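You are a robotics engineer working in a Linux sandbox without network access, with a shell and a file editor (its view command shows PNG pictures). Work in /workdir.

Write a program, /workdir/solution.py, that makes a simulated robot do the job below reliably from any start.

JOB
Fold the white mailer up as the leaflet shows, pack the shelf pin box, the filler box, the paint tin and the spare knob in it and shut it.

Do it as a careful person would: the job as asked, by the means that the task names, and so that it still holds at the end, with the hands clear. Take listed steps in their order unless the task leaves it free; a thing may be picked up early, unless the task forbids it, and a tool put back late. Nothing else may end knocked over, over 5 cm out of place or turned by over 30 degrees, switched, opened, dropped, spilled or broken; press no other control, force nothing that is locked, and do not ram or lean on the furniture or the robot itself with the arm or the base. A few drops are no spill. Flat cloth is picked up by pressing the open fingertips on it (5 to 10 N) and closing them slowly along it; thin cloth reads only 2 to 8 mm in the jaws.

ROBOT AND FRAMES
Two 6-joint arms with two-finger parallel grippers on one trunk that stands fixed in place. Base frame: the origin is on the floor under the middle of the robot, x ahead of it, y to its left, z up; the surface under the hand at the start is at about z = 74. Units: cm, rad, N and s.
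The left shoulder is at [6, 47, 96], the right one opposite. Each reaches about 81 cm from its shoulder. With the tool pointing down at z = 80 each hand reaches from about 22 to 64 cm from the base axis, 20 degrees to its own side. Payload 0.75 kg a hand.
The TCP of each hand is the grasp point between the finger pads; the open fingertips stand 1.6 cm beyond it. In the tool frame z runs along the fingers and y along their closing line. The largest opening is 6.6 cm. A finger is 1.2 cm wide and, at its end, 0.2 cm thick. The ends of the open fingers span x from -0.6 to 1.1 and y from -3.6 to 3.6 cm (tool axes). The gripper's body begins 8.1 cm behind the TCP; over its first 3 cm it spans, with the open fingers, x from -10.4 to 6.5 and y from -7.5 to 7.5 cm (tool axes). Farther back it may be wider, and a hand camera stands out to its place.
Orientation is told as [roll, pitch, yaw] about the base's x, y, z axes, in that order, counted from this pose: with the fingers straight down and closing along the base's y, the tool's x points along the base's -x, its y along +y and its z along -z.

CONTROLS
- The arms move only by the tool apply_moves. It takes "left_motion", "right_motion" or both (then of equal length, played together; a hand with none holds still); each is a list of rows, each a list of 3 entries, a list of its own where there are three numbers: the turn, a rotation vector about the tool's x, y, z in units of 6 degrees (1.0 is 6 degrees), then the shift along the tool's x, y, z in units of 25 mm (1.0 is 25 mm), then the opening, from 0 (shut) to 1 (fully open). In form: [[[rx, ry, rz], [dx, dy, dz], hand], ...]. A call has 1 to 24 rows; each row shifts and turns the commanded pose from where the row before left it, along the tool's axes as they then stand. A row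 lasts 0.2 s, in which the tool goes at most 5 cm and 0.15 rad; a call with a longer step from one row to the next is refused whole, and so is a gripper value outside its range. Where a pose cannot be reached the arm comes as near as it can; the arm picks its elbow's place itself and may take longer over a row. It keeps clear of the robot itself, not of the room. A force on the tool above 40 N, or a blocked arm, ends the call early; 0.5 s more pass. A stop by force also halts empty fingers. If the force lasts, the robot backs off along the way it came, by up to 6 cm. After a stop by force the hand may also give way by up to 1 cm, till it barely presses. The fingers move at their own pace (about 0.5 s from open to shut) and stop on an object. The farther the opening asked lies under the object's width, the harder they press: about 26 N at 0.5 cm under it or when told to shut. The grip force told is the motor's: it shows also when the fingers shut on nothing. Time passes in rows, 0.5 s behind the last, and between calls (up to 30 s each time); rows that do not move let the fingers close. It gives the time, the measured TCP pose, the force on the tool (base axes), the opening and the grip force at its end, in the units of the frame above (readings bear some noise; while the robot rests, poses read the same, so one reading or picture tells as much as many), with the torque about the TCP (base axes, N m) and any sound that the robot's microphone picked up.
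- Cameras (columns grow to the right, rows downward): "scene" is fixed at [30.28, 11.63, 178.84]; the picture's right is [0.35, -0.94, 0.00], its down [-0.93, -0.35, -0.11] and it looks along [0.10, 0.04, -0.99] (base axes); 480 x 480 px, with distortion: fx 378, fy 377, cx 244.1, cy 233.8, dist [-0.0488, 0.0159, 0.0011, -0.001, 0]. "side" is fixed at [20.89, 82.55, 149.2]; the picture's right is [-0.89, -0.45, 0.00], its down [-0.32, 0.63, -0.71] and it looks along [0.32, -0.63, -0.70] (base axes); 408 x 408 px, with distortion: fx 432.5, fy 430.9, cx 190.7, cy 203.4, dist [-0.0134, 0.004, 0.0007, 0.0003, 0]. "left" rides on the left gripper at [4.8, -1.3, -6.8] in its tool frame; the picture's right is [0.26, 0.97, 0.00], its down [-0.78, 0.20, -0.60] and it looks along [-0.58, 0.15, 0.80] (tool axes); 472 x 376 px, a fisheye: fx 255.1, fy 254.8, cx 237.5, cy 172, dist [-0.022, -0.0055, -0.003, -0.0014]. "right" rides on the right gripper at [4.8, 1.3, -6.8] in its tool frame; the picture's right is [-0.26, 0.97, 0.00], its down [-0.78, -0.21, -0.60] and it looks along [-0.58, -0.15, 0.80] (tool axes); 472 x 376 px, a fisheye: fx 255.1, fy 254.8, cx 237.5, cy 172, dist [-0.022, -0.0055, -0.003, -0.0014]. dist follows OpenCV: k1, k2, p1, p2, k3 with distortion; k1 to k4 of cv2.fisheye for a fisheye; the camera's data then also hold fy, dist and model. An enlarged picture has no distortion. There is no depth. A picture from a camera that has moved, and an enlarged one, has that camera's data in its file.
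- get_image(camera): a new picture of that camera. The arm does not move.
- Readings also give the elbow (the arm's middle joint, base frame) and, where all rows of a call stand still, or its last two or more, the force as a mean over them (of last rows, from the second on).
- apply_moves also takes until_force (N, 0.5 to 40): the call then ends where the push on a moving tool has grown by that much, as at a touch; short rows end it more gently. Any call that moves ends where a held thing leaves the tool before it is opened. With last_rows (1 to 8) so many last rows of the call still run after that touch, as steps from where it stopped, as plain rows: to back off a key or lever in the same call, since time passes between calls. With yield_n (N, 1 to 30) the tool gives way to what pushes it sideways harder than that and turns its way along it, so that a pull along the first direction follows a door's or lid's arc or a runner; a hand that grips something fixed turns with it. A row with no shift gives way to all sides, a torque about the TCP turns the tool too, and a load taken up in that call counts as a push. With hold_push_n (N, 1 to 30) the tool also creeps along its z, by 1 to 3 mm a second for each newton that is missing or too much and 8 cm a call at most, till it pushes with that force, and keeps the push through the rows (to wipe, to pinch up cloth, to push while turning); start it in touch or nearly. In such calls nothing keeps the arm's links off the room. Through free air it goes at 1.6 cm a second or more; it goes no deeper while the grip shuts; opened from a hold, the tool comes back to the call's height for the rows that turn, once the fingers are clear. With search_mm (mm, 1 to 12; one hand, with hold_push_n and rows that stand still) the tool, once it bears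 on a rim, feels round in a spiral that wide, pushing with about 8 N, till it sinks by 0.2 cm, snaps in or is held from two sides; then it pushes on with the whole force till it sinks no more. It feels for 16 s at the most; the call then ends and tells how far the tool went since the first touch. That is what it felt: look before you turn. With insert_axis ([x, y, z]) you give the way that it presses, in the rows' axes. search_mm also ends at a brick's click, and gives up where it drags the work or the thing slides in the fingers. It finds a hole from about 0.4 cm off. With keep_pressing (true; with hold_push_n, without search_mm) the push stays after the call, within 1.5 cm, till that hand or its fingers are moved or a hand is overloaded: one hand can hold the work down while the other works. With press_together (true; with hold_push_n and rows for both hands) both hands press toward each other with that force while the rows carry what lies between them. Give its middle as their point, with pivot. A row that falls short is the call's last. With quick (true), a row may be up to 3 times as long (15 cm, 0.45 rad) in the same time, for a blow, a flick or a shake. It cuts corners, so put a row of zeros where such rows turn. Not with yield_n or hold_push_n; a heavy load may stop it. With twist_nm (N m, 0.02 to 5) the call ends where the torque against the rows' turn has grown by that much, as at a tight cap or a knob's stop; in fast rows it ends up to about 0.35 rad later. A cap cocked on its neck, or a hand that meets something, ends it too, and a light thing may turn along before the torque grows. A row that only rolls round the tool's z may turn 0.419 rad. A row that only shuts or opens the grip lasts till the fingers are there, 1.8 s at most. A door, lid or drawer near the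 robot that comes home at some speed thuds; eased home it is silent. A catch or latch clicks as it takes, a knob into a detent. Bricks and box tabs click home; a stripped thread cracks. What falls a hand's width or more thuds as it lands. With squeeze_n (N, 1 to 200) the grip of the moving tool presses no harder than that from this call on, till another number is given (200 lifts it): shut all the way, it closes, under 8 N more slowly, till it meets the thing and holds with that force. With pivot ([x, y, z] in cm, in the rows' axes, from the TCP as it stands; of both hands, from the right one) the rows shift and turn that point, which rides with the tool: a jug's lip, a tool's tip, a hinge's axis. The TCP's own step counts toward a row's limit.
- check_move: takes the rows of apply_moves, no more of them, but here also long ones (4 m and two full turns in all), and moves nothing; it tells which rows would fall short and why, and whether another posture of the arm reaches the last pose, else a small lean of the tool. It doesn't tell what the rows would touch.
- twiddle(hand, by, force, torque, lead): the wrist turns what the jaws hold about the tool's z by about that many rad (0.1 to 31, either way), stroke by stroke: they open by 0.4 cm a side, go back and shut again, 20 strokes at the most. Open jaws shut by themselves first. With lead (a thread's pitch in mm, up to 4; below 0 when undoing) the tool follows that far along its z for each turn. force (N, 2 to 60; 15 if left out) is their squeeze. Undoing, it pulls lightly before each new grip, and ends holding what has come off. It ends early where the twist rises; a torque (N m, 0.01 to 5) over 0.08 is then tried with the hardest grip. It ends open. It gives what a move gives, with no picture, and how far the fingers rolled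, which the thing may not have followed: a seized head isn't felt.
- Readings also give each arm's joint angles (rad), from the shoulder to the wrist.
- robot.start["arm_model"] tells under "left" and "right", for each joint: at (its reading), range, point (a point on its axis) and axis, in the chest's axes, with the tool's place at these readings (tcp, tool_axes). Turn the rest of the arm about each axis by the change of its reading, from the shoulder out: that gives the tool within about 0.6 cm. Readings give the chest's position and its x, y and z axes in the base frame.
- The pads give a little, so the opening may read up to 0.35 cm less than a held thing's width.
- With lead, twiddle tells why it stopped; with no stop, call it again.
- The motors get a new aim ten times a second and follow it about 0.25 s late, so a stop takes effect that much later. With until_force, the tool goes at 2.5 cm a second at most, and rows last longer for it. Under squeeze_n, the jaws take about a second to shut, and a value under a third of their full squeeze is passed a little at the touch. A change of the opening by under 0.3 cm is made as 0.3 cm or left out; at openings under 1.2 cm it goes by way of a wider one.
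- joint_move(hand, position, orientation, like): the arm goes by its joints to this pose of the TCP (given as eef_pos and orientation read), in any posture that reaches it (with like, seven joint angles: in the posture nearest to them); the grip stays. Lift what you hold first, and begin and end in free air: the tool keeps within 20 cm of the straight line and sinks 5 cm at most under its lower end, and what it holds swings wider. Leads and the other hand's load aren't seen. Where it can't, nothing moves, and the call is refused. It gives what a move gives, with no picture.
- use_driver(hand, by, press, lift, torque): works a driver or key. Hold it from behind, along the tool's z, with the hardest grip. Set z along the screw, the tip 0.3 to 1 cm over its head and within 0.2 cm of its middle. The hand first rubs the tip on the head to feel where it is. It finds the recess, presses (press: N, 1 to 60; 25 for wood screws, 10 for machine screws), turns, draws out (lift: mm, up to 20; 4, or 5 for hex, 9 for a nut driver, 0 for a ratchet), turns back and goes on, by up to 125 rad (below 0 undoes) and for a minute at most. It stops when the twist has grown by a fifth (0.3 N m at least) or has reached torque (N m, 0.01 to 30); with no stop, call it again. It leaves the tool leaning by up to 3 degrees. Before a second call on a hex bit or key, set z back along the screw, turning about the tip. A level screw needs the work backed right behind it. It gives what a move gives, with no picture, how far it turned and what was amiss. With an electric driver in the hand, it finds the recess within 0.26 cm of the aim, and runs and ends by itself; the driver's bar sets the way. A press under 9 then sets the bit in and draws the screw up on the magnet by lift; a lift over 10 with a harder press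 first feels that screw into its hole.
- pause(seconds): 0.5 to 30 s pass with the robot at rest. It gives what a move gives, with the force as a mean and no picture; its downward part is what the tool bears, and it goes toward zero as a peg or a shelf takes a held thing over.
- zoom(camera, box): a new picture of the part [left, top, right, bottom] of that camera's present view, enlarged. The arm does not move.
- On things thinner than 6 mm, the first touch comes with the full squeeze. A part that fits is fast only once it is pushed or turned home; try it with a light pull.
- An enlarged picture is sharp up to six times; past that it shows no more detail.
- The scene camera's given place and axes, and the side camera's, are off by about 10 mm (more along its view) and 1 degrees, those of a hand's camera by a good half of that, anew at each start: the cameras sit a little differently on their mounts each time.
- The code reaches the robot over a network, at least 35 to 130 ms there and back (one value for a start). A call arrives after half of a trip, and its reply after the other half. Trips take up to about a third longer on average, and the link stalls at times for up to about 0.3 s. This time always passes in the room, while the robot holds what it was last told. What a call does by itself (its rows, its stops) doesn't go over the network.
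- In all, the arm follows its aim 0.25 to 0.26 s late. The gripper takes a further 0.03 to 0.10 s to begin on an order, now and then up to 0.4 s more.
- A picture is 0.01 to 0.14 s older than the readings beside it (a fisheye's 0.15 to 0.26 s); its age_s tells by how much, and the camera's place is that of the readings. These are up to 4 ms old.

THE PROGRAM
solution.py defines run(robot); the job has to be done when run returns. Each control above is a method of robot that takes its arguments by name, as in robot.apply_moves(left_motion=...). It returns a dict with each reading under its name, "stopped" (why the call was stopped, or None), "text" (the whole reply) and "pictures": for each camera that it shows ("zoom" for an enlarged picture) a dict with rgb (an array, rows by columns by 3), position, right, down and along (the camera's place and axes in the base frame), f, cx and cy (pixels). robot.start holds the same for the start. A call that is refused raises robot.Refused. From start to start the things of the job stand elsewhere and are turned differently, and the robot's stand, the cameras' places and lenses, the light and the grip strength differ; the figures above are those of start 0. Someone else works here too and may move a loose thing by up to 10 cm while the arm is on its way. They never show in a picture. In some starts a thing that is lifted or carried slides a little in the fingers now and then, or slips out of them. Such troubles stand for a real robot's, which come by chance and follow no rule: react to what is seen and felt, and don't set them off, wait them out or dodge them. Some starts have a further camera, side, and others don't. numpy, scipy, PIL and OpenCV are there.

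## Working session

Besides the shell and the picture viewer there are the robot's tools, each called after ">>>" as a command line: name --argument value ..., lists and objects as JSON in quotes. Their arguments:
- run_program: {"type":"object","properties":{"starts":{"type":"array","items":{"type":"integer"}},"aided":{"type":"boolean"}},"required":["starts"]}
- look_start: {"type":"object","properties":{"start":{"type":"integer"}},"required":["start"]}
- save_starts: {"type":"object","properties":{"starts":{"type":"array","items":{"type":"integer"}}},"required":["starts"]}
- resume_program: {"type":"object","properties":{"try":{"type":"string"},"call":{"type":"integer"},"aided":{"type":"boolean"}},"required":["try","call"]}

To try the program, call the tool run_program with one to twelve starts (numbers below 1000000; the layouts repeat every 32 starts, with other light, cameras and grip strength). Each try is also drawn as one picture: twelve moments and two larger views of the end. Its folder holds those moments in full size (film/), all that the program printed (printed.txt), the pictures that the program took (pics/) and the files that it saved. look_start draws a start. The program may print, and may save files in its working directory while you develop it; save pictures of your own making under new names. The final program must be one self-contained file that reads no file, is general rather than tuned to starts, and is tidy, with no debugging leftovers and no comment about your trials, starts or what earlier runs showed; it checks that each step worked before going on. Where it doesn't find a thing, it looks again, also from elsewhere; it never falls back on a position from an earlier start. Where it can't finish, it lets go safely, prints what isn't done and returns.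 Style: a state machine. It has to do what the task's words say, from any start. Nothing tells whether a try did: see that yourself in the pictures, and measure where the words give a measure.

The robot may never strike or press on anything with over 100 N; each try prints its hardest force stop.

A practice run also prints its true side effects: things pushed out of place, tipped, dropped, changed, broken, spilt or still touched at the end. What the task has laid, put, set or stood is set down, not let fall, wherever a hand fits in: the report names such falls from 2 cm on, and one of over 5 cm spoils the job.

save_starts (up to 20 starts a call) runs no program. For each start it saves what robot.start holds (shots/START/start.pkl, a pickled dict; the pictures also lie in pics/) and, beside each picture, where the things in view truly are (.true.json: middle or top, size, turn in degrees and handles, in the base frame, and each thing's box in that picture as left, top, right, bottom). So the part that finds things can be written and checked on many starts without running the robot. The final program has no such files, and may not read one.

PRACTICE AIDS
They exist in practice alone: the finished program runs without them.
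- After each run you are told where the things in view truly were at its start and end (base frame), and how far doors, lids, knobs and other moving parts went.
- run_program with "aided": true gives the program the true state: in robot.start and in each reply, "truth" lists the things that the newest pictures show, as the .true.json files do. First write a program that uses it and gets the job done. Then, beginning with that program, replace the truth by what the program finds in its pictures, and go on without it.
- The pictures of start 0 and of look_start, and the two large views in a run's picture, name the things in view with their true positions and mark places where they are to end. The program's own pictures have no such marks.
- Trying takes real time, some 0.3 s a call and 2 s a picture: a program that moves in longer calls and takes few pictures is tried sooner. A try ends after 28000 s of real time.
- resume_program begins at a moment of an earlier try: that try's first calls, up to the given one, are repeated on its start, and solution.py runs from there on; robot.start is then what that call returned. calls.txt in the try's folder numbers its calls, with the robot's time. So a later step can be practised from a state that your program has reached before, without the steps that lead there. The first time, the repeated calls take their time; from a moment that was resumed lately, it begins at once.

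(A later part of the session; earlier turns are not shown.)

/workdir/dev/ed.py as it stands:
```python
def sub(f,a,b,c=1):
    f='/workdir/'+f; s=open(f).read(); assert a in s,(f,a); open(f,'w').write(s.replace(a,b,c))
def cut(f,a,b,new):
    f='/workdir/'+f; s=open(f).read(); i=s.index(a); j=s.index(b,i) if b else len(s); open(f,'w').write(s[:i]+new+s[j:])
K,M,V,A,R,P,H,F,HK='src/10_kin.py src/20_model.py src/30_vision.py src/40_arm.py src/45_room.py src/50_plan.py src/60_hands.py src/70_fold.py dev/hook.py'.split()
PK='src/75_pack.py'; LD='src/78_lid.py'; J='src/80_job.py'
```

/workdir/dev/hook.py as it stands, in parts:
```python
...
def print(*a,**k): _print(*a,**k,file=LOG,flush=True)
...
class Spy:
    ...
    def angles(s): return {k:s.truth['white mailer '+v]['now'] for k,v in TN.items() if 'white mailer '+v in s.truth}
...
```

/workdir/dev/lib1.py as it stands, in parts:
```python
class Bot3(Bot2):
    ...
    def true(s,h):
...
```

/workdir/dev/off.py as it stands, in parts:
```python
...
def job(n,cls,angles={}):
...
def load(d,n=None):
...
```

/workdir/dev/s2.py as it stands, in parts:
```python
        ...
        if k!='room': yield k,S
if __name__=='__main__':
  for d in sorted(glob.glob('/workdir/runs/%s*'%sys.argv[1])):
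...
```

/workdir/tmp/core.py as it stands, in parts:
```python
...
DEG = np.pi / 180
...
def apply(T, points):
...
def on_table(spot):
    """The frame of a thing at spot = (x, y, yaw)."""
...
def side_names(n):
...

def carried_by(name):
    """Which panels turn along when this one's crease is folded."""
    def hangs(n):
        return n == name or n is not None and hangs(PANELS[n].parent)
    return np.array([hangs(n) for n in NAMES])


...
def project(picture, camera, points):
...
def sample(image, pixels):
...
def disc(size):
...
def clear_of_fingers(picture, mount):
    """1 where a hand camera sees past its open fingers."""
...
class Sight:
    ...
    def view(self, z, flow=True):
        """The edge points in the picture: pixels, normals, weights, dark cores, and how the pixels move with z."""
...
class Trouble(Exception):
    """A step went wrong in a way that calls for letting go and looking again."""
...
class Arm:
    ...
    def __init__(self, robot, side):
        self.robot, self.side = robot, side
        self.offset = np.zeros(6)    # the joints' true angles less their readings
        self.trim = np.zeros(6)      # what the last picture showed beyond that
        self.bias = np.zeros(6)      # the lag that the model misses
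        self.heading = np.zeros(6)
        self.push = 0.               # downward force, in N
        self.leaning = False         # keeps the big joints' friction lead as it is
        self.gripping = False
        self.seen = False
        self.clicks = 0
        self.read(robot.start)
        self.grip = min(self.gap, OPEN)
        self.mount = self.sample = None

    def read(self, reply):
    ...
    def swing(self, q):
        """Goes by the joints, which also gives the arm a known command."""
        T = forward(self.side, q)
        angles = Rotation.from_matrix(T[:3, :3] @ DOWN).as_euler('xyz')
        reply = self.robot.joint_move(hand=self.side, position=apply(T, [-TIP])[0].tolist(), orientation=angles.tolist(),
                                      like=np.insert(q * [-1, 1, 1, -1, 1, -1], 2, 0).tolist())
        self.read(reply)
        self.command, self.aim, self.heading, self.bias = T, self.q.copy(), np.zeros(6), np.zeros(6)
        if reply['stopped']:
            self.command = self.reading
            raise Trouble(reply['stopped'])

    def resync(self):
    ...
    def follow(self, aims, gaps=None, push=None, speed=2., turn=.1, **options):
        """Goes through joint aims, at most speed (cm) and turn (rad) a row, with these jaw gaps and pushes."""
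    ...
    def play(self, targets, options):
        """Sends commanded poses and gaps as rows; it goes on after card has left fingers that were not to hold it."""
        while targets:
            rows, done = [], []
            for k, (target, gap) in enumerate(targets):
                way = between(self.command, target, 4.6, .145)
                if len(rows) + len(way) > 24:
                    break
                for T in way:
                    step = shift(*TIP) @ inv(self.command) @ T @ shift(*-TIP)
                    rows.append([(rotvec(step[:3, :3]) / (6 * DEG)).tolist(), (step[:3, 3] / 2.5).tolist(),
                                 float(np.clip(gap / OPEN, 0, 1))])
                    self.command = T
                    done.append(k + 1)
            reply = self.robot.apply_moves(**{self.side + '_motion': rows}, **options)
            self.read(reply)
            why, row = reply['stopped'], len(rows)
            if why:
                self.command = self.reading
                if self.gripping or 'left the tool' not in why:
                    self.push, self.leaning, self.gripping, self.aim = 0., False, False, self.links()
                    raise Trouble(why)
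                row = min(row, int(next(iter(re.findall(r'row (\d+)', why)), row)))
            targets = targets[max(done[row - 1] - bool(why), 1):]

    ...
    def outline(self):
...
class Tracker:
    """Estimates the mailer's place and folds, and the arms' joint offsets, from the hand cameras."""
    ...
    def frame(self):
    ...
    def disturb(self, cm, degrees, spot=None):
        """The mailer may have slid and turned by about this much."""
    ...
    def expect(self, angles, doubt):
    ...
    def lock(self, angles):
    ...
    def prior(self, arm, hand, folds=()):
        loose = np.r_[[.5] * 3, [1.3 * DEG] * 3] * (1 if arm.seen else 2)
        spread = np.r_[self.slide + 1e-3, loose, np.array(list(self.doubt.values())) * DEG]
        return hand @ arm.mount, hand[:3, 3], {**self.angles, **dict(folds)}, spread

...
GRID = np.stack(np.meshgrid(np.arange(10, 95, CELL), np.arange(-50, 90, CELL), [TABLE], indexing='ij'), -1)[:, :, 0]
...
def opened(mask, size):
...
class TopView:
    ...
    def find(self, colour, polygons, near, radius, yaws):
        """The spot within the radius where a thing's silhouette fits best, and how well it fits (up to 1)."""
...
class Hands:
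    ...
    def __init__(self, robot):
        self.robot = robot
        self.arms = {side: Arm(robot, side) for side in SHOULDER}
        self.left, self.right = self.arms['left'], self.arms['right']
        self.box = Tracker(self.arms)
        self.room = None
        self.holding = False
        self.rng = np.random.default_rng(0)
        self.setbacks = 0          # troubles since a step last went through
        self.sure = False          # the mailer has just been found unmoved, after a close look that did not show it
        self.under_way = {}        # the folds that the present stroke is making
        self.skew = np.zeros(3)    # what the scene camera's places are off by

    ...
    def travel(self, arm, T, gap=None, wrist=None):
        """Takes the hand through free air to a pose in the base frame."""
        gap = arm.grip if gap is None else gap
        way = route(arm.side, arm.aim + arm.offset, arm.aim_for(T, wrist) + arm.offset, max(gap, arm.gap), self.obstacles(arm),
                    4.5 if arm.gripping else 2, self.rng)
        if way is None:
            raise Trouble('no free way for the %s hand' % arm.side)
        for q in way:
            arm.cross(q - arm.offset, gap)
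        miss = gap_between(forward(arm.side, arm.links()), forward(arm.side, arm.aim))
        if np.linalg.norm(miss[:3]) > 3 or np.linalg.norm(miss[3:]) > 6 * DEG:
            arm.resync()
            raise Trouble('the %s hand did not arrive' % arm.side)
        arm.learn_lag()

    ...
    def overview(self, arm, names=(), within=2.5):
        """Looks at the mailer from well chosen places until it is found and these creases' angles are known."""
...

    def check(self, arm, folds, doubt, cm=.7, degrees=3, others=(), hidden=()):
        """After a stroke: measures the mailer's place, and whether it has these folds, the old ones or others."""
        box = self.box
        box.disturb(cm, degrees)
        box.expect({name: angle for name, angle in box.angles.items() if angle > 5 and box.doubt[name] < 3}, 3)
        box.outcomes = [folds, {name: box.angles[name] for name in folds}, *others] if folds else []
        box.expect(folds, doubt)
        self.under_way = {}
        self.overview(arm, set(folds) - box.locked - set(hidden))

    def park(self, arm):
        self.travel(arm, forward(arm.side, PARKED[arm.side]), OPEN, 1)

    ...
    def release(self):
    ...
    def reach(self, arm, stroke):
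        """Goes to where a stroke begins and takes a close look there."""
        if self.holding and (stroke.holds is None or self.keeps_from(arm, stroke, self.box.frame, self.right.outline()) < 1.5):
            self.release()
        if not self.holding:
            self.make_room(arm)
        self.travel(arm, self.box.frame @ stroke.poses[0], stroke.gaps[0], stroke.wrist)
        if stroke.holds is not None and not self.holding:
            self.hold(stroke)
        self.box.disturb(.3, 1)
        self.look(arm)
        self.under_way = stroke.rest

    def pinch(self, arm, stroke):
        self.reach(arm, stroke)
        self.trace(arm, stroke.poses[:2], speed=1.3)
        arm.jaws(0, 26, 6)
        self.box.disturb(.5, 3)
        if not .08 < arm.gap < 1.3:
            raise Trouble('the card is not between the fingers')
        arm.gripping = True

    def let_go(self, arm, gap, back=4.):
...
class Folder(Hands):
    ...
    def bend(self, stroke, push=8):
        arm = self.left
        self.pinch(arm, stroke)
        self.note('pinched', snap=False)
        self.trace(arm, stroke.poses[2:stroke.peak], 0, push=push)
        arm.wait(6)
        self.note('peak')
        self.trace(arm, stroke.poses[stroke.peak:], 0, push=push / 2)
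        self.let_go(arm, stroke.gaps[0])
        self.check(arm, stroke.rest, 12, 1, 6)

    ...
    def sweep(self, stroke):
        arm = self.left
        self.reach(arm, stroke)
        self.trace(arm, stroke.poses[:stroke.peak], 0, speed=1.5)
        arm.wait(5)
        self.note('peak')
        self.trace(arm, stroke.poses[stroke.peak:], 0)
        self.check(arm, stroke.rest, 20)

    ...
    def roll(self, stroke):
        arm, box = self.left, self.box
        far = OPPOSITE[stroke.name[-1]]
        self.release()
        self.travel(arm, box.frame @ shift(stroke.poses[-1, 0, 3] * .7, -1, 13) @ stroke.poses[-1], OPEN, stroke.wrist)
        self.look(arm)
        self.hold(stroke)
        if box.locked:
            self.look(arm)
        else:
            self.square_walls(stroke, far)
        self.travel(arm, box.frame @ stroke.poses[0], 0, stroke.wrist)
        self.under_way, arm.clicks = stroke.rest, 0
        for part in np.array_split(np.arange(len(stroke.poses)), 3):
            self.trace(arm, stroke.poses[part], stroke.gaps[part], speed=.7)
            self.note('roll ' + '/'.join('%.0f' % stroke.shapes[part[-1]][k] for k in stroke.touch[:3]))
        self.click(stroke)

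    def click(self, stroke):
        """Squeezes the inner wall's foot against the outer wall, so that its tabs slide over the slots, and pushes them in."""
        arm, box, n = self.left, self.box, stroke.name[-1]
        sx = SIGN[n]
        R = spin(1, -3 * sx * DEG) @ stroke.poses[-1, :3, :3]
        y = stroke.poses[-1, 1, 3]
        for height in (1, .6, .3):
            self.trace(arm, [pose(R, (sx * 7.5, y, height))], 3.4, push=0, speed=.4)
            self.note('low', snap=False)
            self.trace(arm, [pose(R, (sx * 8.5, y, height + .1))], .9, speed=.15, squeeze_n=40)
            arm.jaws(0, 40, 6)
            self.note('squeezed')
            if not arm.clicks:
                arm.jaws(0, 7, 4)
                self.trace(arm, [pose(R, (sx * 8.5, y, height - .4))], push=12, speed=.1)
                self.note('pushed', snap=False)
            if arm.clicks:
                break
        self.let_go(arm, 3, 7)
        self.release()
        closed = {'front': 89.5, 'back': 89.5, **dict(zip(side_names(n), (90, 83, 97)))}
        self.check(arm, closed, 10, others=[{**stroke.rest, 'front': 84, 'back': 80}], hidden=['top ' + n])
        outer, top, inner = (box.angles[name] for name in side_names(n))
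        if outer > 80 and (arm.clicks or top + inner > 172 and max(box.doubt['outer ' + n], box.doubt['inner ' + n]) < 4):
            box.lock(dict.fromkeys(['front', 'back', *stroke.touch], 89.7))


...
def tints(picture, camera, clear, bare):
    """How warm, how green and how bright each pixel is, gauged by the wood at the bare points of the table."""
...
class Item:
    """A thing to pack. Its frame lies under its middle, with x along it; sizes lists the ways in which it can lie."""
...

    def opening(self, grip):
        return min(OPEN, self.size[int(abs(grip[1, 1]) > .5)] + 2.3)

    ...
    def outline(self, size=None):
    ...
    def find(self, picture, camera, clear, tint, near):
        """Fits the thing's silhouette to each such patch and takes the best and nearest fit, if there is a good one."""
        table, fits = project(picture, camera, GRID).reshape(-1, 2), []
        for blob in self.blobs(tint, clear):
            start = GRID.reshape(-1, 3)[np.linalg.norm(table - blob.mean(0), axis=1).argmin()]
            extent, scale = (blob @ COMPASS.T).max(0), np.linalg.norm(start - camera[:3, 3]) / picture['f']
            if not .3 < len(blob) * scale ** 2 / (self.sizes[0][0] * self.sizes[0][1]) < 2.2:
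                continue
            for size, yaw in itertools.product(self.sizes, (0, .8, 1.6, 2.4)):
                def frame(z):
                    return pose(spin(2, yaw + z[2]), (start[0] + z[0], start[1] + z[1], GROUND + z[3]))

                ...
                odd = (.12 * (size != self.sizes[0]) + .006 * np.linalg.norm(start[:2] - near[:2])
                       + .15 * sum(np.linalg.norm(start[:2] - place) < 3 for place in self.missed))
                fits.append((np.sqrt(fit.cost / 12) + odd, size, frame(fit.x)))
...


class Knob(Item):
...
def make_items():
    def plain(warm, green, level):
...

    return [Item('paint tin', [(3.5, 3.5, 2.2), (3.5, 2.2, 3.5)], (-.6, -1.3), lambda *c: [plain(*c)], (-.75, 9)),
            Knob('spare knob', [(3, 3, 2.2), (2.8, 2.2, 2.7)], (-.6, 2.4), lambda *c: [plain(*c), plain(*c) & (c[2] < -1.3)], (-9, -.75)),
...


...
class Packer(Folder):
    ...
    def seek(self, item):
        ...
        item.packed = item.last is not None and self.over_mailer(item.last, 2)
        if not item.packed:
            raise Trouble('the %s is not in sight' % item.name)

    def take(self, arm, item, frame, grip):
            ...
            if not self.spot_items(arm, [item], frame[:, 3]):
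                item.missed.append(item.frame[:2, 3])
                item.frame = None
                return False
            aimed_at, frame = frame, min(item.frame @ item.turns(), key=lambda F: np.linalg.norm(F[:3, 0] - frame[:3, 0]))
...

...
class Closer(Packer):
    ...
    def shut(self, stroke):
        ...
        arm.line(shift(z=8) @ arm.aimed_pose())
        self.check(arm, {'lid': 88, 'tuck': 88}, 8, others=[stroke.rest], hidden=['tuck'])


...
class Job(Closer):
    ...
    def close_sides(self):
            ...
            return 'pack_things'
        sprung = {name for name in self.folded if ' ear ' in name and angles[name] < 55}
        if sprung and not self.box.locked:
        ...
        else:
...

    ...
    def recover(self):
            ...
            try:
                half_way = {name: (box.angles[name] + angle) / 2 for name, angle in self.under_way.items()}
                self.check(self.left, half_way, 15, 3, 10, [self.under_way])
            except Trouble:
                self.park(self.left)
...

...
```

View /workdir/tmp/pk.png

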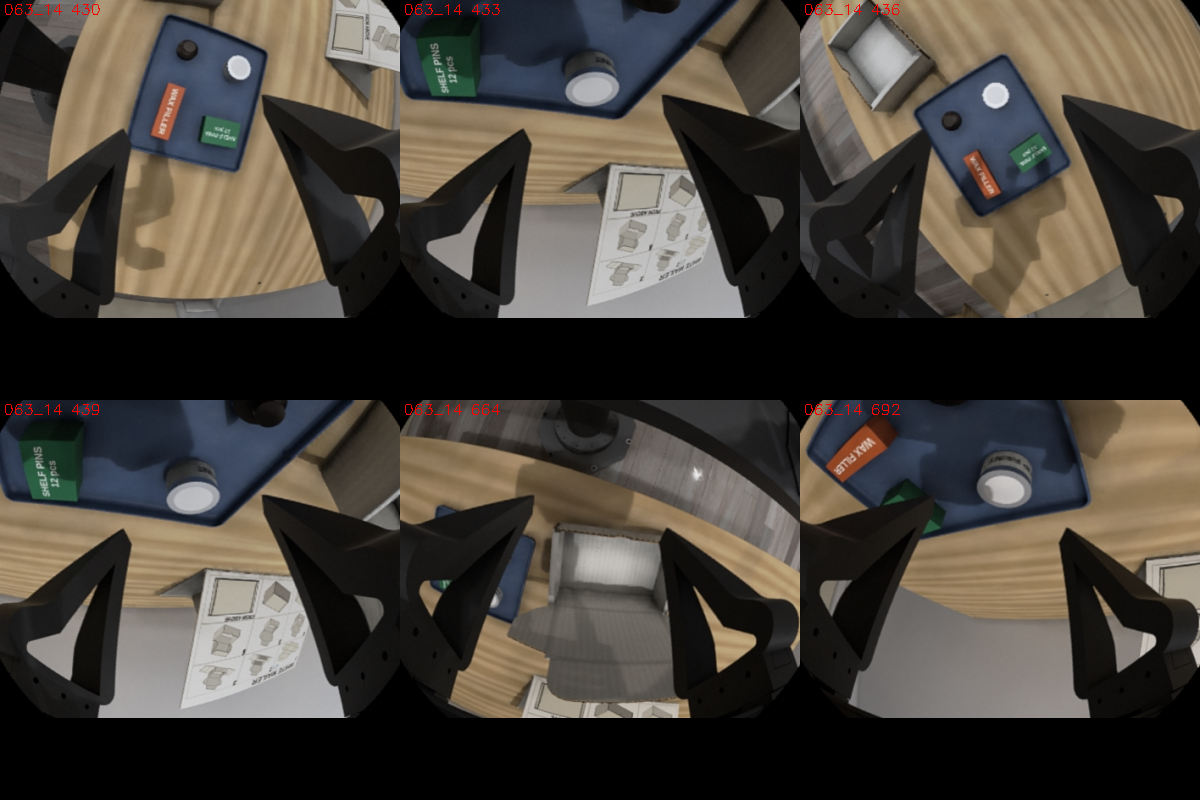

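```bash
cd /workdir && cat dev/vl.py; echo ----; cat dev/i6.py; echo ----; head -c 1500 dev/i5.py; ls -la runs/*/items.pkl; cat dev/off.py; cat src/45_room.py
```

```text
import pickle,sys
exec(open('/workdir/tmp/core.py').read())
np.set_printoptions(precision=2,suppress=True,linewidth=200)
def load(run):
    import glob; f=open(glob.glob('/workdir/runs/%s*/looks.pkl'%run)[0],'rb'); out=[]
    while True:
        try: out.append(pickle.load(f))
        except EOFError: return out
----
exec(open('/workdir/dev/off.py').read())
import glob
d=glob.glob('/workdir/runs/%s*'%sys.argv[1])[0]; f=open(d+'/items.pkl','rb'); j=job(int(d.split('start')[-1])%32,Packer); ims=[]
while True:
    r=pickle.load(f)
    if r['n']==int(sys.argv[2]): break
P=r['picture']; view=P,r['camera'],clear_of_fingers(P,r['mount']); bare=GRID[(j.room.free>3)&(abs(GRID[...,0]-j.room.front-21)<18)]; tint=tints(*view,bare); im=P['rgb'][...,::-1].copy()
for u in project(P,view[1],bare)[::7]: cv2.circle(im,tuple(int(v) for v in u),0,(255,0,0))
ims=[im]
for it in make_items():
    t=r['truth'].get(it.name)
    if t:
        u=project(P,view[1],np.array([t['centre']])+[0,0,.8])[0].astype(int); print(it.name,u,[round(float(c[u[1],u[0]]),2) for c in tint],P['rgb'][u[1],u[0]])
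    if it.name[0] in 'p': ims.append(cv2.cvtColor(((it.colours(*tint)[0]*view[2])*255).astype(np.uint8),8))
cv2.imwrite('/workdir/tmp/a.png',np.hstack(ims))
----
exec(open('/workdir/dev/off.py').read())
import glob
d=glob.glob('/workdir/runs/%s*'%sys.argv[1])[0]; f=open(d+'/items.pkl','rb'); j=job(int(d.split('start')[-1])%32,Packer); ims=[]
while True:
    try: r=pickle.load(f)
    except EOFError: break
    P=r['picture']; view=P,r['camera'],clear_of_fingers(P,r['mount']); tint=tints(*view,GRID[(j.room.free>3)&(abs(GRID[...,0]-j.room.front-21)<18)]); out='%3d'%r['n']; im=P['rgb'][...,::-1].copy()
    for it in make_items():
        t=r['truth'].get(it.name)
        vis=t and (sample(view[2],project(P,view[1],apply(on_table([*t['centre'][:2],t['yaw']*DEG]),it.outline()*1.2)))>.99).mean() or 0
        if it.find(*view,tint,r['near']):
            out+=' | %.1f e%.2f %+5.1f %+5.1f%s'%(vis,it.error,*(it.frame[:2,3]-(t['centre'][:2] if t else 0)),'S' if it.size!=it.sizes[0] else ' ')
            cv2.polylines(im,[cv2.convexHull(project(P,view[1],apply(it.frame,it.outline())).astype(np.int32))],True,(0,255,255),1)
        else: out+=' | %.1f %18s'%(vis,'')
    if len(sys.argv)<3 or r['n'] in eval(sys.argv[2]): print(out); ims.append(im)
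cv2.imwrite('/workdir/tmp/a.png',np.hstack(ims[:4]))
-rw-r--r-- 1 agent agent 19845237 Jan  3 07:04 runs/053_start29/items.pkl
-rw-r--r-- 1 agent agent  2681132 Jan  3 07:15 runs/054_start29/items.pkl
-rw-r--r-- 1 agent agent  2681199 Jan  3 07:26 runs/055_start29/items.pkl
-rw-r--r-- 1 agent agent 38609641 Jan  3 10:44 runs/063_start14/items.pkl
-rw-r--r-- 1 agent agent  4825870 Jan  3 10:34 runs/063_start5/items.pkl
exec(open('/workdir/dev/vl.py').read())
import json,os,time
FORMED={'front':89,'back':89,**{k+' '+n:v for n in 'LR' for k,v in(('outer',90),('top',88),('inner',92),('front ear',90),('back ear',90))}}
def job(n,cls,angles={}):
    st=pickle.load(open(f'/workdir/shots/{n}/start.pkl','rb')); T={t['name']:t for t in json.load(open(f'/workdir/shots/{n}/pics/000_scene.true.json'))['things']}
    r=type('R',(),dict(start=st))(); j=cls(r); P=st['pictures']['scene']; M=T['white mailer']; j.box.x[:3]=[*M['centre'][:2],M['yaw']*DEG]
    j.room=Room(TopView(P,camera_pose(P)),j.box.spot,j.box.angles); j.box.expect(angles,1); j.items=make_items()
    for it in j.items: t=T[it.name]; it.frame=shift(z=.4)@on_table([*t['centre'][:2],t['yaw']*DEG])
    if 'shallow blue tray' in T: t=T['shallow blue tray']; j.room.tray=np.array([*t['centre'][:2],t['yaw']*DEG])
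    return j
def load(d,n=None):
    import glob
    f=open((glob.glob('/workdir/runs/%s*'%d) if isinstance(d,str) else ['/workdir/tmp/d%d'%d])[0]+'/states.pkl','rb')
    while True:
        try: k,v=pickle.load(f)
        except EOFError: break
        if k=='room': room=v
        else:
            S=v
            if k==n: break
    j=Job(type('R',(),dict(start=pickle.load(open('/workdir/shots/0/start.pkl','rb'))))()); j.__dict__.update(S['j']); j.box.__dict__.update(S['box']); j.room=Room.__new__(Room); j.room.__dict__.update(room); j.truth=S['truth']
    for i,d in zip(j.items,S['items']): i.__dict__.update(d)
    for k,a in j.arms.items(): a.__dict__.update(S['arms'][k]); a.sample=j.robot.start['pictures'][k]
    print('spot',j.box.spot/[1,1,DEG],'front',j.room.front,'tray',j.room.tray[:2],'leaflet',j.room.tall[:,:2].min(0),j.room.tall[:,1].max(),{''.join(w[0] for w in k.split()):round(v) for k,v in j.box.angles.items() if abs(v)>1 and k not in j.box.locked}); return j
def show(tag,w):
    print(tag,(w>.1).sum(),' '.join('%d:%d'%(y,c) for y,c in zip(range(-180,180,10),(w>.1).sum((0,1))) if c), *((SPOTS[w>.1].min(0)[:2],SPOTS[w>.1].max(0)[:2]) if (w>.1).any() else ''))


# ---------------------------------------------------------------- the table from above

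CELL = .5
GRID = np.stack(np.meshgrid(np.arange(10, 95, CELL), np.arange(-50, 90, CELL), [TABLE], indexing='ij'), -1)[:, :, 0]
TRAY = np.array([(-8.5, -10, 1), (8.5, -10, 1), (8.5, 10, 1), (-8.5, 10, 1)])
STAND_FRONT = 17.5    # nothing on the table may come nearer to the robot's stand


def cells(points):
    return (points[..., :2] - GRID[0, 0, :2]) / CELL


def opened(mask, size):
    return cv2.morphologyEx(mask.astype(np.uint8), cv2.MORPH_OPEN, disc(size)) > 0


def grown(mask, size):
    return cv2.dilate(mask.astype(np.uint8), disc(size)) > 0


class TopView:
    """A picture laid on the table's plane and sorted into wood, white card and blue tray."""

    def __init__(self, picture, camera):
        self.eye = camera[:3, 3]
        pixels = project(picture, camera, GRID)
        self.seen = ((pixels > 0) & (pixels < np.array(picture['rgb'].shape[1::-1]) - 1)).all(-1)
        self.rgb = sample(cv2.GaussianBlur(picture['rgb'].astype(np.float32), (0, 0), .7), pixels) + 4
        warmth, bright = np.log(self.rgb[..., 0] / self.rgb[..., 2]), self.rgb.mean(-1)
        middle = self.seen & (abs(GRID[..., 0] - 50) < 15) & (abs(GRID[..., 1] - 15) < 50)
        lit = middle & (bright > .6 * np.percentile(bright[middle], 80))
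        pale, warm = np.percentile(warmth[lit], [5, 75])
        level = np.median(bright[lit & (warmth > (pale + warm) / 2)])
        self.wood = self.seen & (warmth > .5 * pale + .5 * warm) & (bright > .3 * level)
        self.blue = self.seen & (warmth < pale - .25)
        self.white = self.seen & ~self.wood & ~self.blue & (bright > .68 * level)

    def cover(self, polygons):
        """The cells that polygons in the base frame hide in this view."""
        mask = np.zeros(GRID.shape[:2], np.uint8)
        for points in polygons:
            points = self.eye + (points - self.eye) * (self.eye[2] - TABLE) / np.maximum(self.eye[2] - points[:, 2:], 3)
            cv2.fillPoly(mask, [(cells(points)[:, ::-1] * 8).round().astype(np.int32)], 1, shift=3)
        return mask > 0

    def find(self, colour, polygons, near, radius, yaws):
        """The spot within the radius where a thing's silhouette fits best, and how well it fits (up to 1)."""
        evidence = (2. * colour - self.wood - self.white - self.blue).astype(np.float32)
        allowed = np.linalg.norm(GRID[..., :2] - near[:2], axis=-1) < radius
        i, j = cells(np.asarray(near, float)).round().astype(int)
        fits = []
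        for yaw in yaws:
            inside = self.cover([apply(on_table([*GRID[i, j, :2], yaw]), polygon) for polygon in polygons])
            border = grown(inside, 11) & ~inside
            kernel = (inside / inside.sum() - border / border.sum()).astype(np.float32) / 2
            score = cv2.filter2D(evidence, -1, kernel, anchor=(int(j), int(i)), borderType=cv2.BORDER_CONSTANT) * allowed
            at = np.unravel_index(score.argmax(), score.shape)
            fits.append((score[at], *GRID[at][:2], yaw))
        return np.array(max(fits)[1:]), max(fits)[0]


class Room:
    """Where the table begins and what else stands on it."""

    def __init__(self, view, spot, angles):
        mailer = grown(view.cover([apply(on_table(spot), face) for face in faces(angles)]), 9)
        known = view.seen & ~mailer & (abs(GRID[..., 1] - 20) < 45)
        wooden = (view.wood & known).sum(1) > .35 * known.sum(1)
        self.front = GRID[np.convolve(wooden, np.ones(8), 'valid').argmax(), 0, 0]
        self.tray, score = view.find(view.blue, [TRAY], (42, -14), 30, np.arange(0, 180, 5) * DEG)
        if score < .25:
            raise Trouble('the tray is not in sight')
        low = view.cover([apply(on_table(self.tray), TRAY * [1.05, 1.05, 0])])
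        tall = opened(view.white & ~mailer & ~grown(low, 5) & (GRID[..., 0] > self.front + 3), 3)
        tall = opened(cv2.morphologyEx(tall.astype(np.uint8), cv2.MORPH_CLOSE, disc(9)), 9)
        self.free, self.free_above = (cv2.distanceTransform((~taken).astype(np.uint8), cv2.DIST_L2, 3) * CELL for taken in (low | tall, tall))
        rim = np.unique((GRID[tall & grown(~tall, 3)] / 3).round(), axis=0) * [3, 3, 0]
        self.tall = np.vstack([rim + (TABLE + z) * EZ for z in range(0, 30, 4)])
        self.points = np.vstack([self.tall, GRID[::4, ::4][low[::4, ::4]] + 2.6 * EZ])

    def margin(self, angles, frames):
        """How well the mailer, so folded, stands on the table and clear of other things in each of the frames."""
        points = card(angles)
        stands = apply(frames, np.vstack([np.insert(PANELS['floor'].outline, 2, 0, 1), points.mean(0) * 1.5]))
        margins = [stands[..., 0].min(-1) - self.front - .5]
        for part, free in ((points[points[:, 2] < 2.2], self.free), (points, self.free_above)):
            rim = cv2.convexHull(part[:, :2].astype(np.float32))[:, 0].astype(float)
            outline = np.vstack([rim, along_lines([np.vstack([rim, rim[:1]])], 5)[0][:, :2]])
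            outline = apply(frames, part[np.linalg.norm(outline[:, None] - part[:, :2], axis=-1).argmin(1)])
            at = np.clip(cells(outline).round().astype(int), 0, np.array(free.shape) - 1)
            margins += [free[at[..., 0], at[..., 1]].min(-1) - 1.5, outline[..., 0].min(-1) - STAND_FRONT]
        return np.min(margins, 0)
```

```bash
cd /workdir && cat > dev/i7.py <<'E'
exec(open('/workdir/dev/off.py').read())
import glob
def recs(run):
    d=glob.glob('/workdir/runs/%s'%run.replace('_','_start'))[0]; f=open(d+'/items.pkl','rb'); j=job(int(d.split('start')[-1])%32,Packer)
    while True:
        try: r=pickle.load(f)
        except EOFError: return
        P=r['picture']; r['view']=P,r['camera'],clear_of_fingers(P,r['mount']); r['bare']=GRID[(j.room.free>3)&(abs(GRID[...,0]-j.room.front-21)<18)]; yield r
if __name__=='__main__':
  ims=[]
  for a in sys.argv[1:]:
    run,ns=a.split(':')
    for r in recs(run):
        if r['n'] not in eval(ns+','): continue
        P=r['picture']; tint=tints(*r['view'],r['bare']); t=r['truth']['paint tin']; u=np.clip(project(P,r['camera'],np.array([t['centre']]))[0].astype(int),50,320); sl=np.s_[u[1]-50:u[1]+50,u[0]-50:u[0]+50]
        it=make_items()[0]; g=lambda x:cv2.cvtColor(np.clip(x,0,255).astype(np.uint8),8)
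        ims.append(np.vstack([P['rgb'][sl][...,::-1]]+[g(m[sl]*255) for m in it.colours(*tint)]+[g(128+300*tint[0][sl]),g(200+100*tint[2][sl])]))
        print(r['n'],'warm',tint[0][sl][15:90:5,50],'\n    level',tint[2][sl][15:90:5,50])
  cv2.imwrite('/workdir/tmp/a.png',cv2.resize(np.hstack(ims),None,fx=1.5,fy=1.5))
E
grep "items" runs/063_start5/log.txt | cut -c1-200; python dev/i7.py 063_14:430,433,689,692
```

```text
  items415r  | paint e0.20 [ 1.9  0.4 -0.1] | spare e0.10 [ 1.8  0.2 -0.1] | filler e0.12 [ 2.   0.  -0.1] | pin e0.38 [ 2.3  0.7 -0.2]
  items420l  | paint e0.08 [ 1.1 -0.2 -0. ]
  items439l  | spare e0.05 [ 1.3 -0.2 -0.1]
  items481l  | filler e0.11 [ 1.8 -0.5  0. ]
  items484l  | filler e0.09 [ 1.8 -0.2  0. ]
  items504r  | pin e0.07 [ 1.4  0.  -0.2]
  items507r  | pin e0.05 [ 1.4  0.2 -0.1]
  items522l  | pin e0.29 [ 1.5 -0.1 -0.3]
  items525l  | pin e0.06 [ 1.2 -0.5 -0.1]
430 warm [-0.05 -0.48 -0.36 -0.38 -0.26 -0.03 -0.02 -0.02 -0.02 -0.03 -0.11 -0.37 -0.4  -0.4  -0.41] 
    level [-0.71 -1.11 -0.53 -0.49 -0.29  0.44  0.4   0.39  0.39  0.45 -0.48 -0.74 -0.58 -0.49 -0.45]
433 warm [-0.13 -0.   -0.01 -0.04 -0.4  -0.05 -0.01  0.01  0.01  0.01  0.01  0.01 -0.   -0.24 -0.54] 
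    level [-1.02 -0.85 -0.84 -0.75 -0.89  0.08  0.23  0.31  0.32  0.32  0.32  0.32  0.2  -0.64 -1.38]
689 warm [-0.41 -0.42 -0.41 -0.42 -0.41 -0.05 -0.02 -0.06 -0.03 -0.17 -0.41 -0.28  0.2   0.2   0.2 ] 
    level [-0.56 -0.54 -0.55 -0.58 -0.7  -0.69 -0.58 -0.51 -0.44 -0.54 -0.61 -0.8  -1.53 -1.56 -1.57]
692 warm [-0.44 -0.45 -0.35  0.04  0.03  0.04 -0.11 -0.1  -0.03  0.    0.01  0.01  0.01  0.01  0.  ] 
    level [-0.99 -0.73 -0.8  -0.38 -0.75 -0.24 -0.64 -0.35  0.04  0.44  0.44  0.42  0.4   0.39  0.39]
```

View /workdir/tmp/a.png

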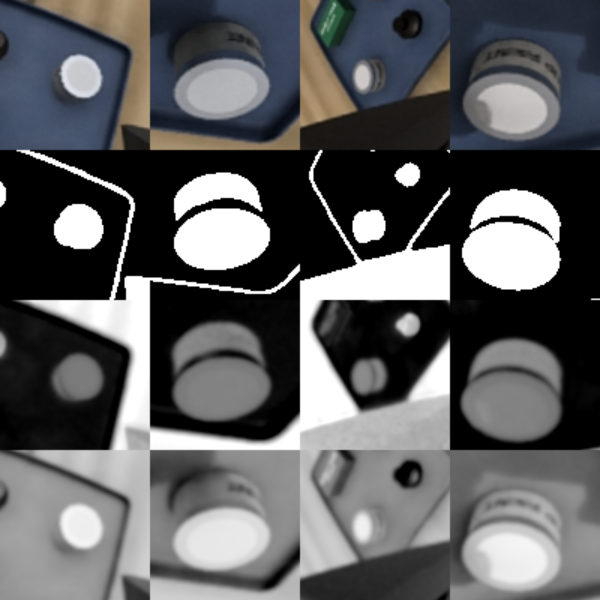

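```bash
cd /workdir && python - <<'E'
import json,cv2,numpy as np,glob
rows=[]
for name in ('paint tin','spare knob','shelf pin box','filler box'):
  ims=[]
  for n in range(32):
    best=None
    for cam in ('right','side','left','scene'):
        try: T=json.load(open(f'shots/{n}/pics/000_{cam}.true.json'))['things']
        except: continue
        for t in T:
            if t['name']==name:
                b=[v for k,v in t.items() if 'box' in k][0]; a=(b[2]-b[0])*(b[3]-b[1])*(1.5 if cam=='side' else 1)
                if best is None or a>best[0]: best=(a,cam,b)
    if best is None: ims.append(np.zeros((60,60,3),np.uint8)); continue
    im=cv2.imread(f'shots/{n}/pics/000_{best[1]}.png'); b=best[2]; c=((b[0]+b[2])/2,(b[1]+b[3])/2); s=int(max(b[2]-b[0],b[3]-b[1])*1.3)
    ims.append(cv2.resize(cv2.getRectSubPix(im,(s,s),c),(60,60),interpolation=cv2.INTER_CUBIC))
  rows+=[np.hstack(ims[:16]),np.hstack(ims[16:])]
cv2.imwrite('tmp/a.png',np.vstack(rows))
E
```

```text
Traceback (most recent call last):
  File "<stdin>", line 12, in <module>
IndexError: list index out of range
```

View /workdir/tmp/a.png

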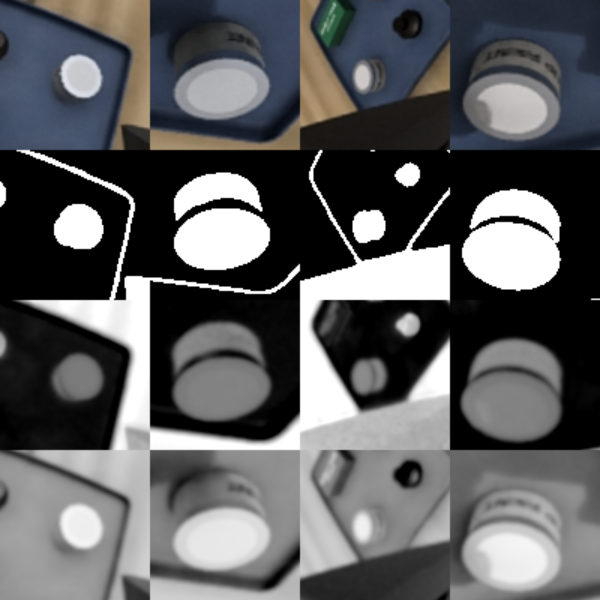

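```bash
cd /workdir && python - <<'E'
import json,cv2,numpy as np,glob
rows=[]
t=json.load(open(f'shots/0/pics/000_scene.true.json'))['things'][1]; print(t)
key=[k for k,v in t.items() if isinstance(v,list) and len(v)==4][0]
for name in ('paint tin','spare knob','shelf pin box','filler box'):
  ims=[]
  for n in range(32):
    best=None
    for cam in ('right','side','left','scene'):
        try: T=json.load(open(f'shots/{n}/pics/000_{cam}.true.json'))['things']
        except: continue
        for t in T:
            if t['name']==name and key in t:
                b=t[key]; a=(b[2]-b[0])*(b[3]-b[1])*(1.5 if cam=='side' else 1)
                if best is None or a>best[0]: best=(a,cam,b)
    if best is None: ims.append(np.zeros((60,60,3),np.uint8)); continue
    im=cv2.imread(f'shots/{n}/pics/000_{best[1]}.png'); b=best[2]; c=((b[0]+b[2])/2,(b[1]+b[3])/2); s=int(max(b[2]-b[0],b[3]-b[1])*1.3)
    ims.append(cv2.resize(cv2.getRectSubPix(im,(s,s),c),(60,60),interpolation=cv2.INTER_CUBIC))
  rows+=[np.hstack(ims[:16]),np.hstack(ims[16:])]
cv2.imwrite('tmp/a.png',np.vstack(rows))
E
```

```text
{'name': 'shelf pin box', 'centre': [41.0, -12.2, 75.4], 'size': [5.2, 3.6, 2.0], 'yaw': 175.0, 'tilt': 0, 'foot_top_z': [74.4, 76.4], 'box': [331, 254, 352, 277]}
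```

View /workdir/tmp/a.png

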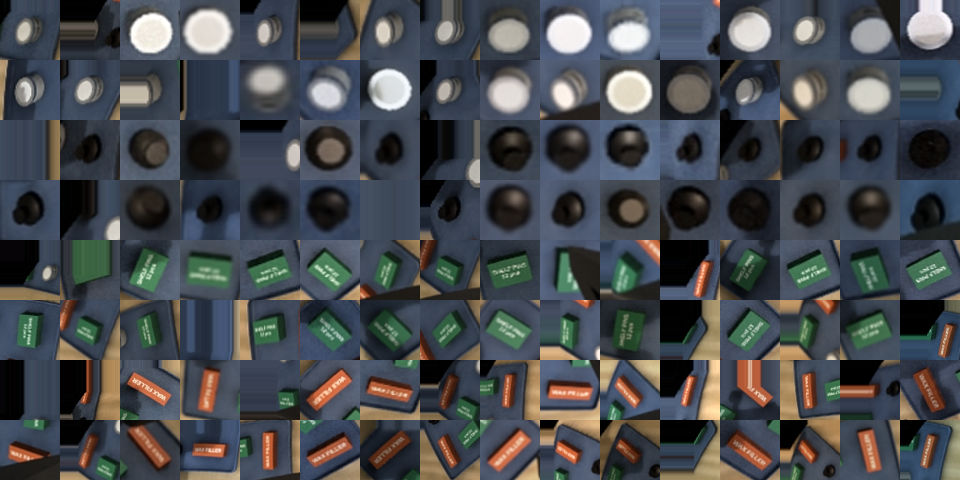

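```bash
cd /workdir && python - <<'E'
exec(open('/workdir/dev/ed.py').read())
sub(PK,"""    return [Item('paint tin', [(3.5, 3.5, 2.2), (3.5, 2.2, 3.5)], (-.6, -1.3), lambda *c: [plain(*c)], (-.75, 9)),""",
"""    def banded(*tint):
        mask = opened(plain(*tint), 5).astype(np.uint8)
        return [plain(*tint), cv2.morphologyEx(mask, cv2.MORPH_CLOSE, disc(13))]

    return [Item('paint tin', [(3.5, 3.5, 2.2), (3.5, 2.2, 3.5)], (-.6, -1.3), banded, (-.9, 9)),""")
sub(PK,"+ .15 * sum(np.linalg.norm(start[:2] - place) < 3 for place in self.missed))","+ .05 * self.misses(start))")
sub(PK,"""    def opening(self, grip):""","""    def misses(self, point):
        return sum(np.linalg.norm(point[:2] - place) < 3 for place in self.missed)

    def opening(self, grip):""")
sub(PK,"""                item.missed.append(item.frame[:2, 3])
                item.frame = None
""","""                item.missed.append(frame[:2, 3])
                if item.misses(frame[:, 3]) > 2:    # it has been seen here again and again from farther off
                    break
                item.frame = None
""")
sub(PK,"""        if not item.packed:
            raise""","""        if not item.packed:
            item.missed = []
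            raise""")
# stops reset both commands
sub(A,"""        self.seen = False
""","""        self.seen = False
        self.adrift = False          # a stop has left the command only roughly known
        self.partner = None
""")
sub(A,"""        self.command, self.aim, self.heading, self.bias = T, self.q.copy(), np.zeros(6), np.zeros(6)
        if reply['stopped']:
            self.command = self.reading
            raise Trouble(reply['stopped'])
""","""        self.command, self.aim, self.heading, self.bias, self.adrift = T, self.q.copy(), np.zeros(6), np.zeros(6), False
        if reply['stopped']:
            self.halted(reply)
            raise Trouble(reply['stopped'])

    def halted(self, reply):
        \"\"\"A stop sets the commands of both arms to where the hands are.\"\"\"
        self.partner.read(reply)
        for arm in (self, self.partner):
            arm.command, arm.adrift = arm.reading, True
""")
sub(A,"""                self.command = self.reading
                if self.gripping or""","""                self.halted(reply)
                if self.gripping or""")
sub(A,"""                row = min(row, int(next""","""                if self.partner.push:
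                    self.partner.follow([self.partner.aim] * 2)
                row = min(row, int(next""")
sub(H,"""        self.box = Tracker(self.arms)
""","""        self.left.partner, self.right.partner = self.right, self.left
        self.box = Tracker(self.arms)
""")
sub(H,"""        gap = arm.grip if gap is None else gap
        way = route""","""        gap = arm.grip if gap is None else gap
        if arm.adrift:
            arm.resync()
        way = route""")
cut(F,"        self.let_go(arm, 3, 7)",None,"""        if arm.clicks > 1:
            box.lock(closed_side(n))
        self.let_go(arm, 3, 7)
        self.release()
        self.check(arm, self.under_way, 10, hidden=['top ' + n, 'front ear ' + n, 'back ear ' + n])
""")
sub(F,"""            if not arm.clicks:
""","""            if arm.clicks < 2:
""")
sub(F,"""            if arm.clicks:
                break""","""            if arm.clicks > 1:
                break""")
sub(F,"self.under_way, arm.clicks = stroke.rest, 0","self.under_way, arm.clicks = [closed_side(n), {**stroke.rest, 'front': 84, 'back': 80}], 0")
sub(M,"""def carried_by(name):""","""def closed_side(n):
    return {**dict.fromkeys(['front', 'back', 'front ear ' + n, 'back ear ' + n, 'outer ' + n], 89.5), 'top ' + n: 84, 'inner ' + n: 96}


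def carried_by(name):""")
cut(H,"    def check(self, arm","    def park(",'''    def check(self, arm, outcomes, doubt, cm=.7, degrees=3, hidden=()):
        """After a stroke: measures the mailer's place, and whether it has one of these sets of folds or the old ones."""
        box, folds = self.box, outcomes[0] if outcomes else {}
        box.disturb(cm, degrees)
        box.expect({name: angle for name, angle in box.angles.items() if angle > 5 and box.doubt[name] < 3}, 3)
        box.outcomes = outcomes + [{name: box.angles[name] for name in folds}] * bool(folds)
        box.expect(folds, doubt)
        self.overview(arm, set(folds) - box.locked - set(hidden))
        self.under_way = []

''')
sub(H,"self.under_way = {}        # the folds that the present stroke is making","self.under_way = []        # the sets of folds that the present stroke may leave")
sub(H,"self.under_way = stroke.rest","self.under_way = [stroke.rest]")
sub(F,"self.check(arm, stroke.rest, 12, 1, 6)","self.check(arm, [stroke.rest], 12, 1, 6)")
sub(F,"self.check(arm, stroke.rest, 20)","self.check(arm, [stroke.rest], 20)")
sub(LD,"self.check(arm, {'lid': 88, 'tuck': 88}, 8, others=[stroke.rest], hidden=['tuck'])","self.check(arm, self.under_way, 8, hidden=['tuck'])")
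sub(LD,"""        self.reach(arm, stroke)
        for part""","""        self.reach(arm, stroke)
        self.under_way = [{'lid': 89, 'tuck': 88}, stroke.rest]
        for part""")
sub(J,"""                half_way = {name: (box.angles[name] + angle) / 2 for name, angle in self.under_way.items()}
                self.check(self.left, half_way, 15, 3, 10, [self.under_way])
""","""                half_way = [{name: (box.angles[name] + angle) / 2 for name, angle in folds.items()} for folds in self.under_way[-1:]]
                self.check(self.left, self.under_way + half_way, 15, 3, 10)
""")
sub(A,"{**self.angles, **dict(folds)}, spread","{**self.angles, **{name: folds[name] for name in set(folds) - self.locked}}, spread")
sub(J,"""        sprung = {name""","""        outer, top, inner = (angles[name] for name in side_names(n))
        if outer > 80 and top + inner > 165:
            self.box.lock(closed_side(n))
            return 'close_sides'
        sprung = {name""")
E
cat src/[1-8]*.py > tmp/core.py
cat > dev/i8.py <<'E'
__name__='x'; exec(open('/workdir/dev/i7.py').read())
for run in sys.argv[1:]:
  for r in recs(run):
    P=r['picture']; view=r['view']; tint=tints(*view,r['bare']); out='%s %3d'%(run,r['n']); bad=False
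    for it in make_items():
        t=r['truth'].get(it.name)
        vis=t and (sample(view[2],project(P,view[1],apply(on_table([*t['centre'][:2],t['yaw']*DEG]),it.outline()*1.3)))>.99).mean() or 0
        near=t and np.linalg.norm(np.array(t['centre'][:2])-r['near'][:2])<12
        if it.find(*view,tint,r['near']):
            d=it.frame[:2,3]-(t['centre'][:2] if t else 0); out+=' | %.1f e%.2f %+5.1f %+5.1f%s'%(vis,it.error,*d,'S' if it.size!=it.sizes[0] else ' ')
            bad|=np.linalg.norm(d)>2.6 or it.size!=it.sizes[0] or (vis==1 and near and it.error>.25)
        else: out+=' | %.1f %18s'%(vis,''); bad|=bool(vis==1 and near)
    if bad: print(out)
E
OMP_NUM_THREADS=1 python dev/i8.py 063_14 063_5 054_29 055_29
```

```text
063_14 433 | 1.0 e0.04  -0.0  -0.2  | 0.4 e0.40  +6.5  -1.4  | 0.0                    | 0.8 e0.16  -0.1  -0.4 
063_14 439 | 1.0 e0.06  +0.3  -0.0  | 0.5 e0.39  +6.8  -1.1  | 0.0                    | 0.8 e0.10  +0.1  -0.3 
063_14 730 | 0.0                    | 0.0 e0.34 -22.3 -44.1  | 1.0 e0.05  +0.0  -0.5  | 1.0 e0.11  +0.3  -0.7 
055_29  49 | 0.4                    | 0.5 e0.39  -6.3 -18.3  | 0.8 e0.13  +0.0  -0.2  | 0.1                   
```

```bash
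cd /workdir && awk '/STATE pack_things .* n=454/{f=1} f{print}' runs/063_start5/log.txt | grep -v "items\|taken\|put@\|^STATE pack" | cut -c1-170 | sed 's/TRUE//; s/, 74.1\]/]/' | head -64
```

```text
drag by front to [ 46.  32. -70.]
 stroke front {} w1 m0.20
  look460l FAIL 0.49/34 est [36.3 21.4] -79   [35.2, 21.5] -79 
Trouble while packing the things: the mailer is not where it was expected
   at look < reach < reach_ < pinch < drag < drag_ < bring Unseen
  trouble@461 gap 4.03 Fz 4  [35.2, 21.5] -79 
  look467l  0.72/200 est [36.1 21.7] -79   [35.2, 21.5] -79 
drag by front to [ 46.  32. -70.]
 stroke front {} w1 m0.15
  look470l  0.70/125 est [36.3 21.5] -79   [35.2, 21.5] -79 
  look477l  0.74/132 est [46.  31.6] -71   [44.9, 31.7] -71 
  look494l  0.60/124 est [46.2 31.6] -71   [44.9, 31.7] -71 
  look536l  0.72/149 est [46.3 31.6] -70   [44.9, 31.7] -71 
STATE fold_wings t=977 n=542 cpu=131 wall=2146
drag by front to [ 36.  22. -80.]
 stroke front {} w1 m0.54
  look546l  0.51/84 est [46.2 31.7] -70   [44.5, 31.4] -70 
  look553l  0.70/131 est [35.5 22.1] -80   [34.3, 22.0] -80 
 stroke wing L {'wL': 92, 'L': 0} w1 m0.18
  look559r  0.71/116 est [35.5 22.1] -80   [34.3, 22.0] -80 
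  held@569 gap 4.26 Fz 11  [34.4, 22.0, 74.2] -81 
  look571l  0.54/59 est [35.5 21.6] -80   [34.4, 22.0, 74.2] -81 
  peak@574 gap 0.00 Fz 12  [33.8, 20.3, 74.3] -68 tilt 1 L=24 wL=7
  look578l FAIL 0.20/37 est [35.5 21.6] -80 L=-0~20 wL=92~20  [33.6, 20.2] -67 L=11 wL=5
  look581l FAIL 0.26/34 est [35.5 21.6] -80 L=-0~20 wL=92~20  [33.6, 20.2] -67 L=4 wL=-3
  look584l FAIL 0.24/31 est [35.5 21.6] -80 L=-0~20 wL=92~20  [33.6, 20.2] -67 L=8
  look587l FAIL 0.20/26 est [35.5 21.6] -80 L=-0~20  [33.6, 20.2] -67 L=8
Trouble while folding the lid's wings: the mailer is not where it was expected
   at overview < check < sweep < fold_wings < step Trouble
  trouble@588 gap 6.59 Fz -2  [33.6, 20.2] -67 L=8
STATE fold_wings t=1058 n=588 cpu=151 wall=2380
  look598l  0.57/129 est [36.5 19.1] -72 wL=66~2  [35.5, 19.3] -72 L=9
 stroke wing L {'wL': 92, 'L': 9} w1 m0.13
  look602r  0.64/98 est [36.7 19.3] -72 wL=66~2  [35.5, 19.3] -72 L=9?
  held@613 gap 4.22 Fz 12  [35.7, 19.3, 74.2] -73 L=9
  look615l FAIL 0.48/82 est [36.7 19.3] -72 wL=66~2  [35.7, 19.3, 74.2] -73 L=9
Trouble while folding the lid's wings: the mailer is not where it was expected
   at look < reach < reach_ < sweep < fold_wings < step Unseen
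  trouble@616 gap 0.00 Fz 3  [35.7, 19.3] -73 L=9
STATE fold_wings t=1106 n=616 cpu=155 wall=2469
  look629l FAIL 0.50/75 est [38.5 19. ] -75 wL=66~3  [37.3, 19.5] -68 L=9
  look632l  0.55/116 est [38.5 19.4] -67 wL=66~3  [37.3, 19.5] -68 L=9
 stroke wing L {'wL': 92, 'L': 8} w-1 m0.12
  look638r  0.65/98 est [38.5 19.5] -67 wL=66~3  [37.3, 19.5] -68 L=9? wL=2
  held@648 gap 4.26 Fz 13  [37.4, 19.5] -69 L=9 wL=2
  look650l  0.56/46 est [38.8 19.4] -68 wL=66~3  [37.4, 19.5] -69 L=9 wL=2
  peak@653 gap 0.00 Fz 2  [37.5, 19.4] -69 L=8
  look659l  0.67/146 est [38.8 19.5] -68   [37.5, 19.4] -69 L=8
STATE fold_wings t=1180 n=659 cpu=163 wall=2629
 stroke wing L {'wL': 92, 'L': 7} w1 m0.12
  look663l  0.65/85 est [38.9 19.4] -68   [37.5, 19.4] -69 L=8
  peak@666 gap 0.00 Fz -4  [36.1, 18.4] -58 L=21 wL=10
  look670l FAIL 0.27/40 est [38.9 19.4] -68 L=7~20 wL=92~20  [36.1, 18.4] -58 L=11 wL=5
  look673l FAIL 0.31/34 est [38.9 19.4] -68 L=7~20 wL=92~20  [36.1, 18.4] -58 L=11 wL=5
  look677l FAIL 0.12/21 est [38.9 19.4] -68 L=7~20 wL=92~20  [36.1, 18.4] -58 L=11 wL=5
  look680l FAIL 0.26/35 est [38.9 19.4] -68 L=7~20 wL=92~20  [36.1, 18.4] -58 L=11 wL=5
Trouble while folding the lid's wings: the mailer is not where it was expected
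   at overview < check < sweep < fold_wings < step Trouble
  trouble@681 gap 6.59 Fz 1  [36.1, 18.4] -58 L=11 wL=5
STATE fold_wings t=1229 n=681 cpu=178 wall=2818
  look692l  0.51/98 est [40.3 18.1] -65 wL=93~13  [38.9, 18.2] -66 L=8 wL=5
drag by front to [36. 22. 60.]
 stroke front {} w1 m0.46
  look696l  0.62/69 est [40.2 18. ] -66   [38.9, 18.2] -66 L=8 wL=5?
```

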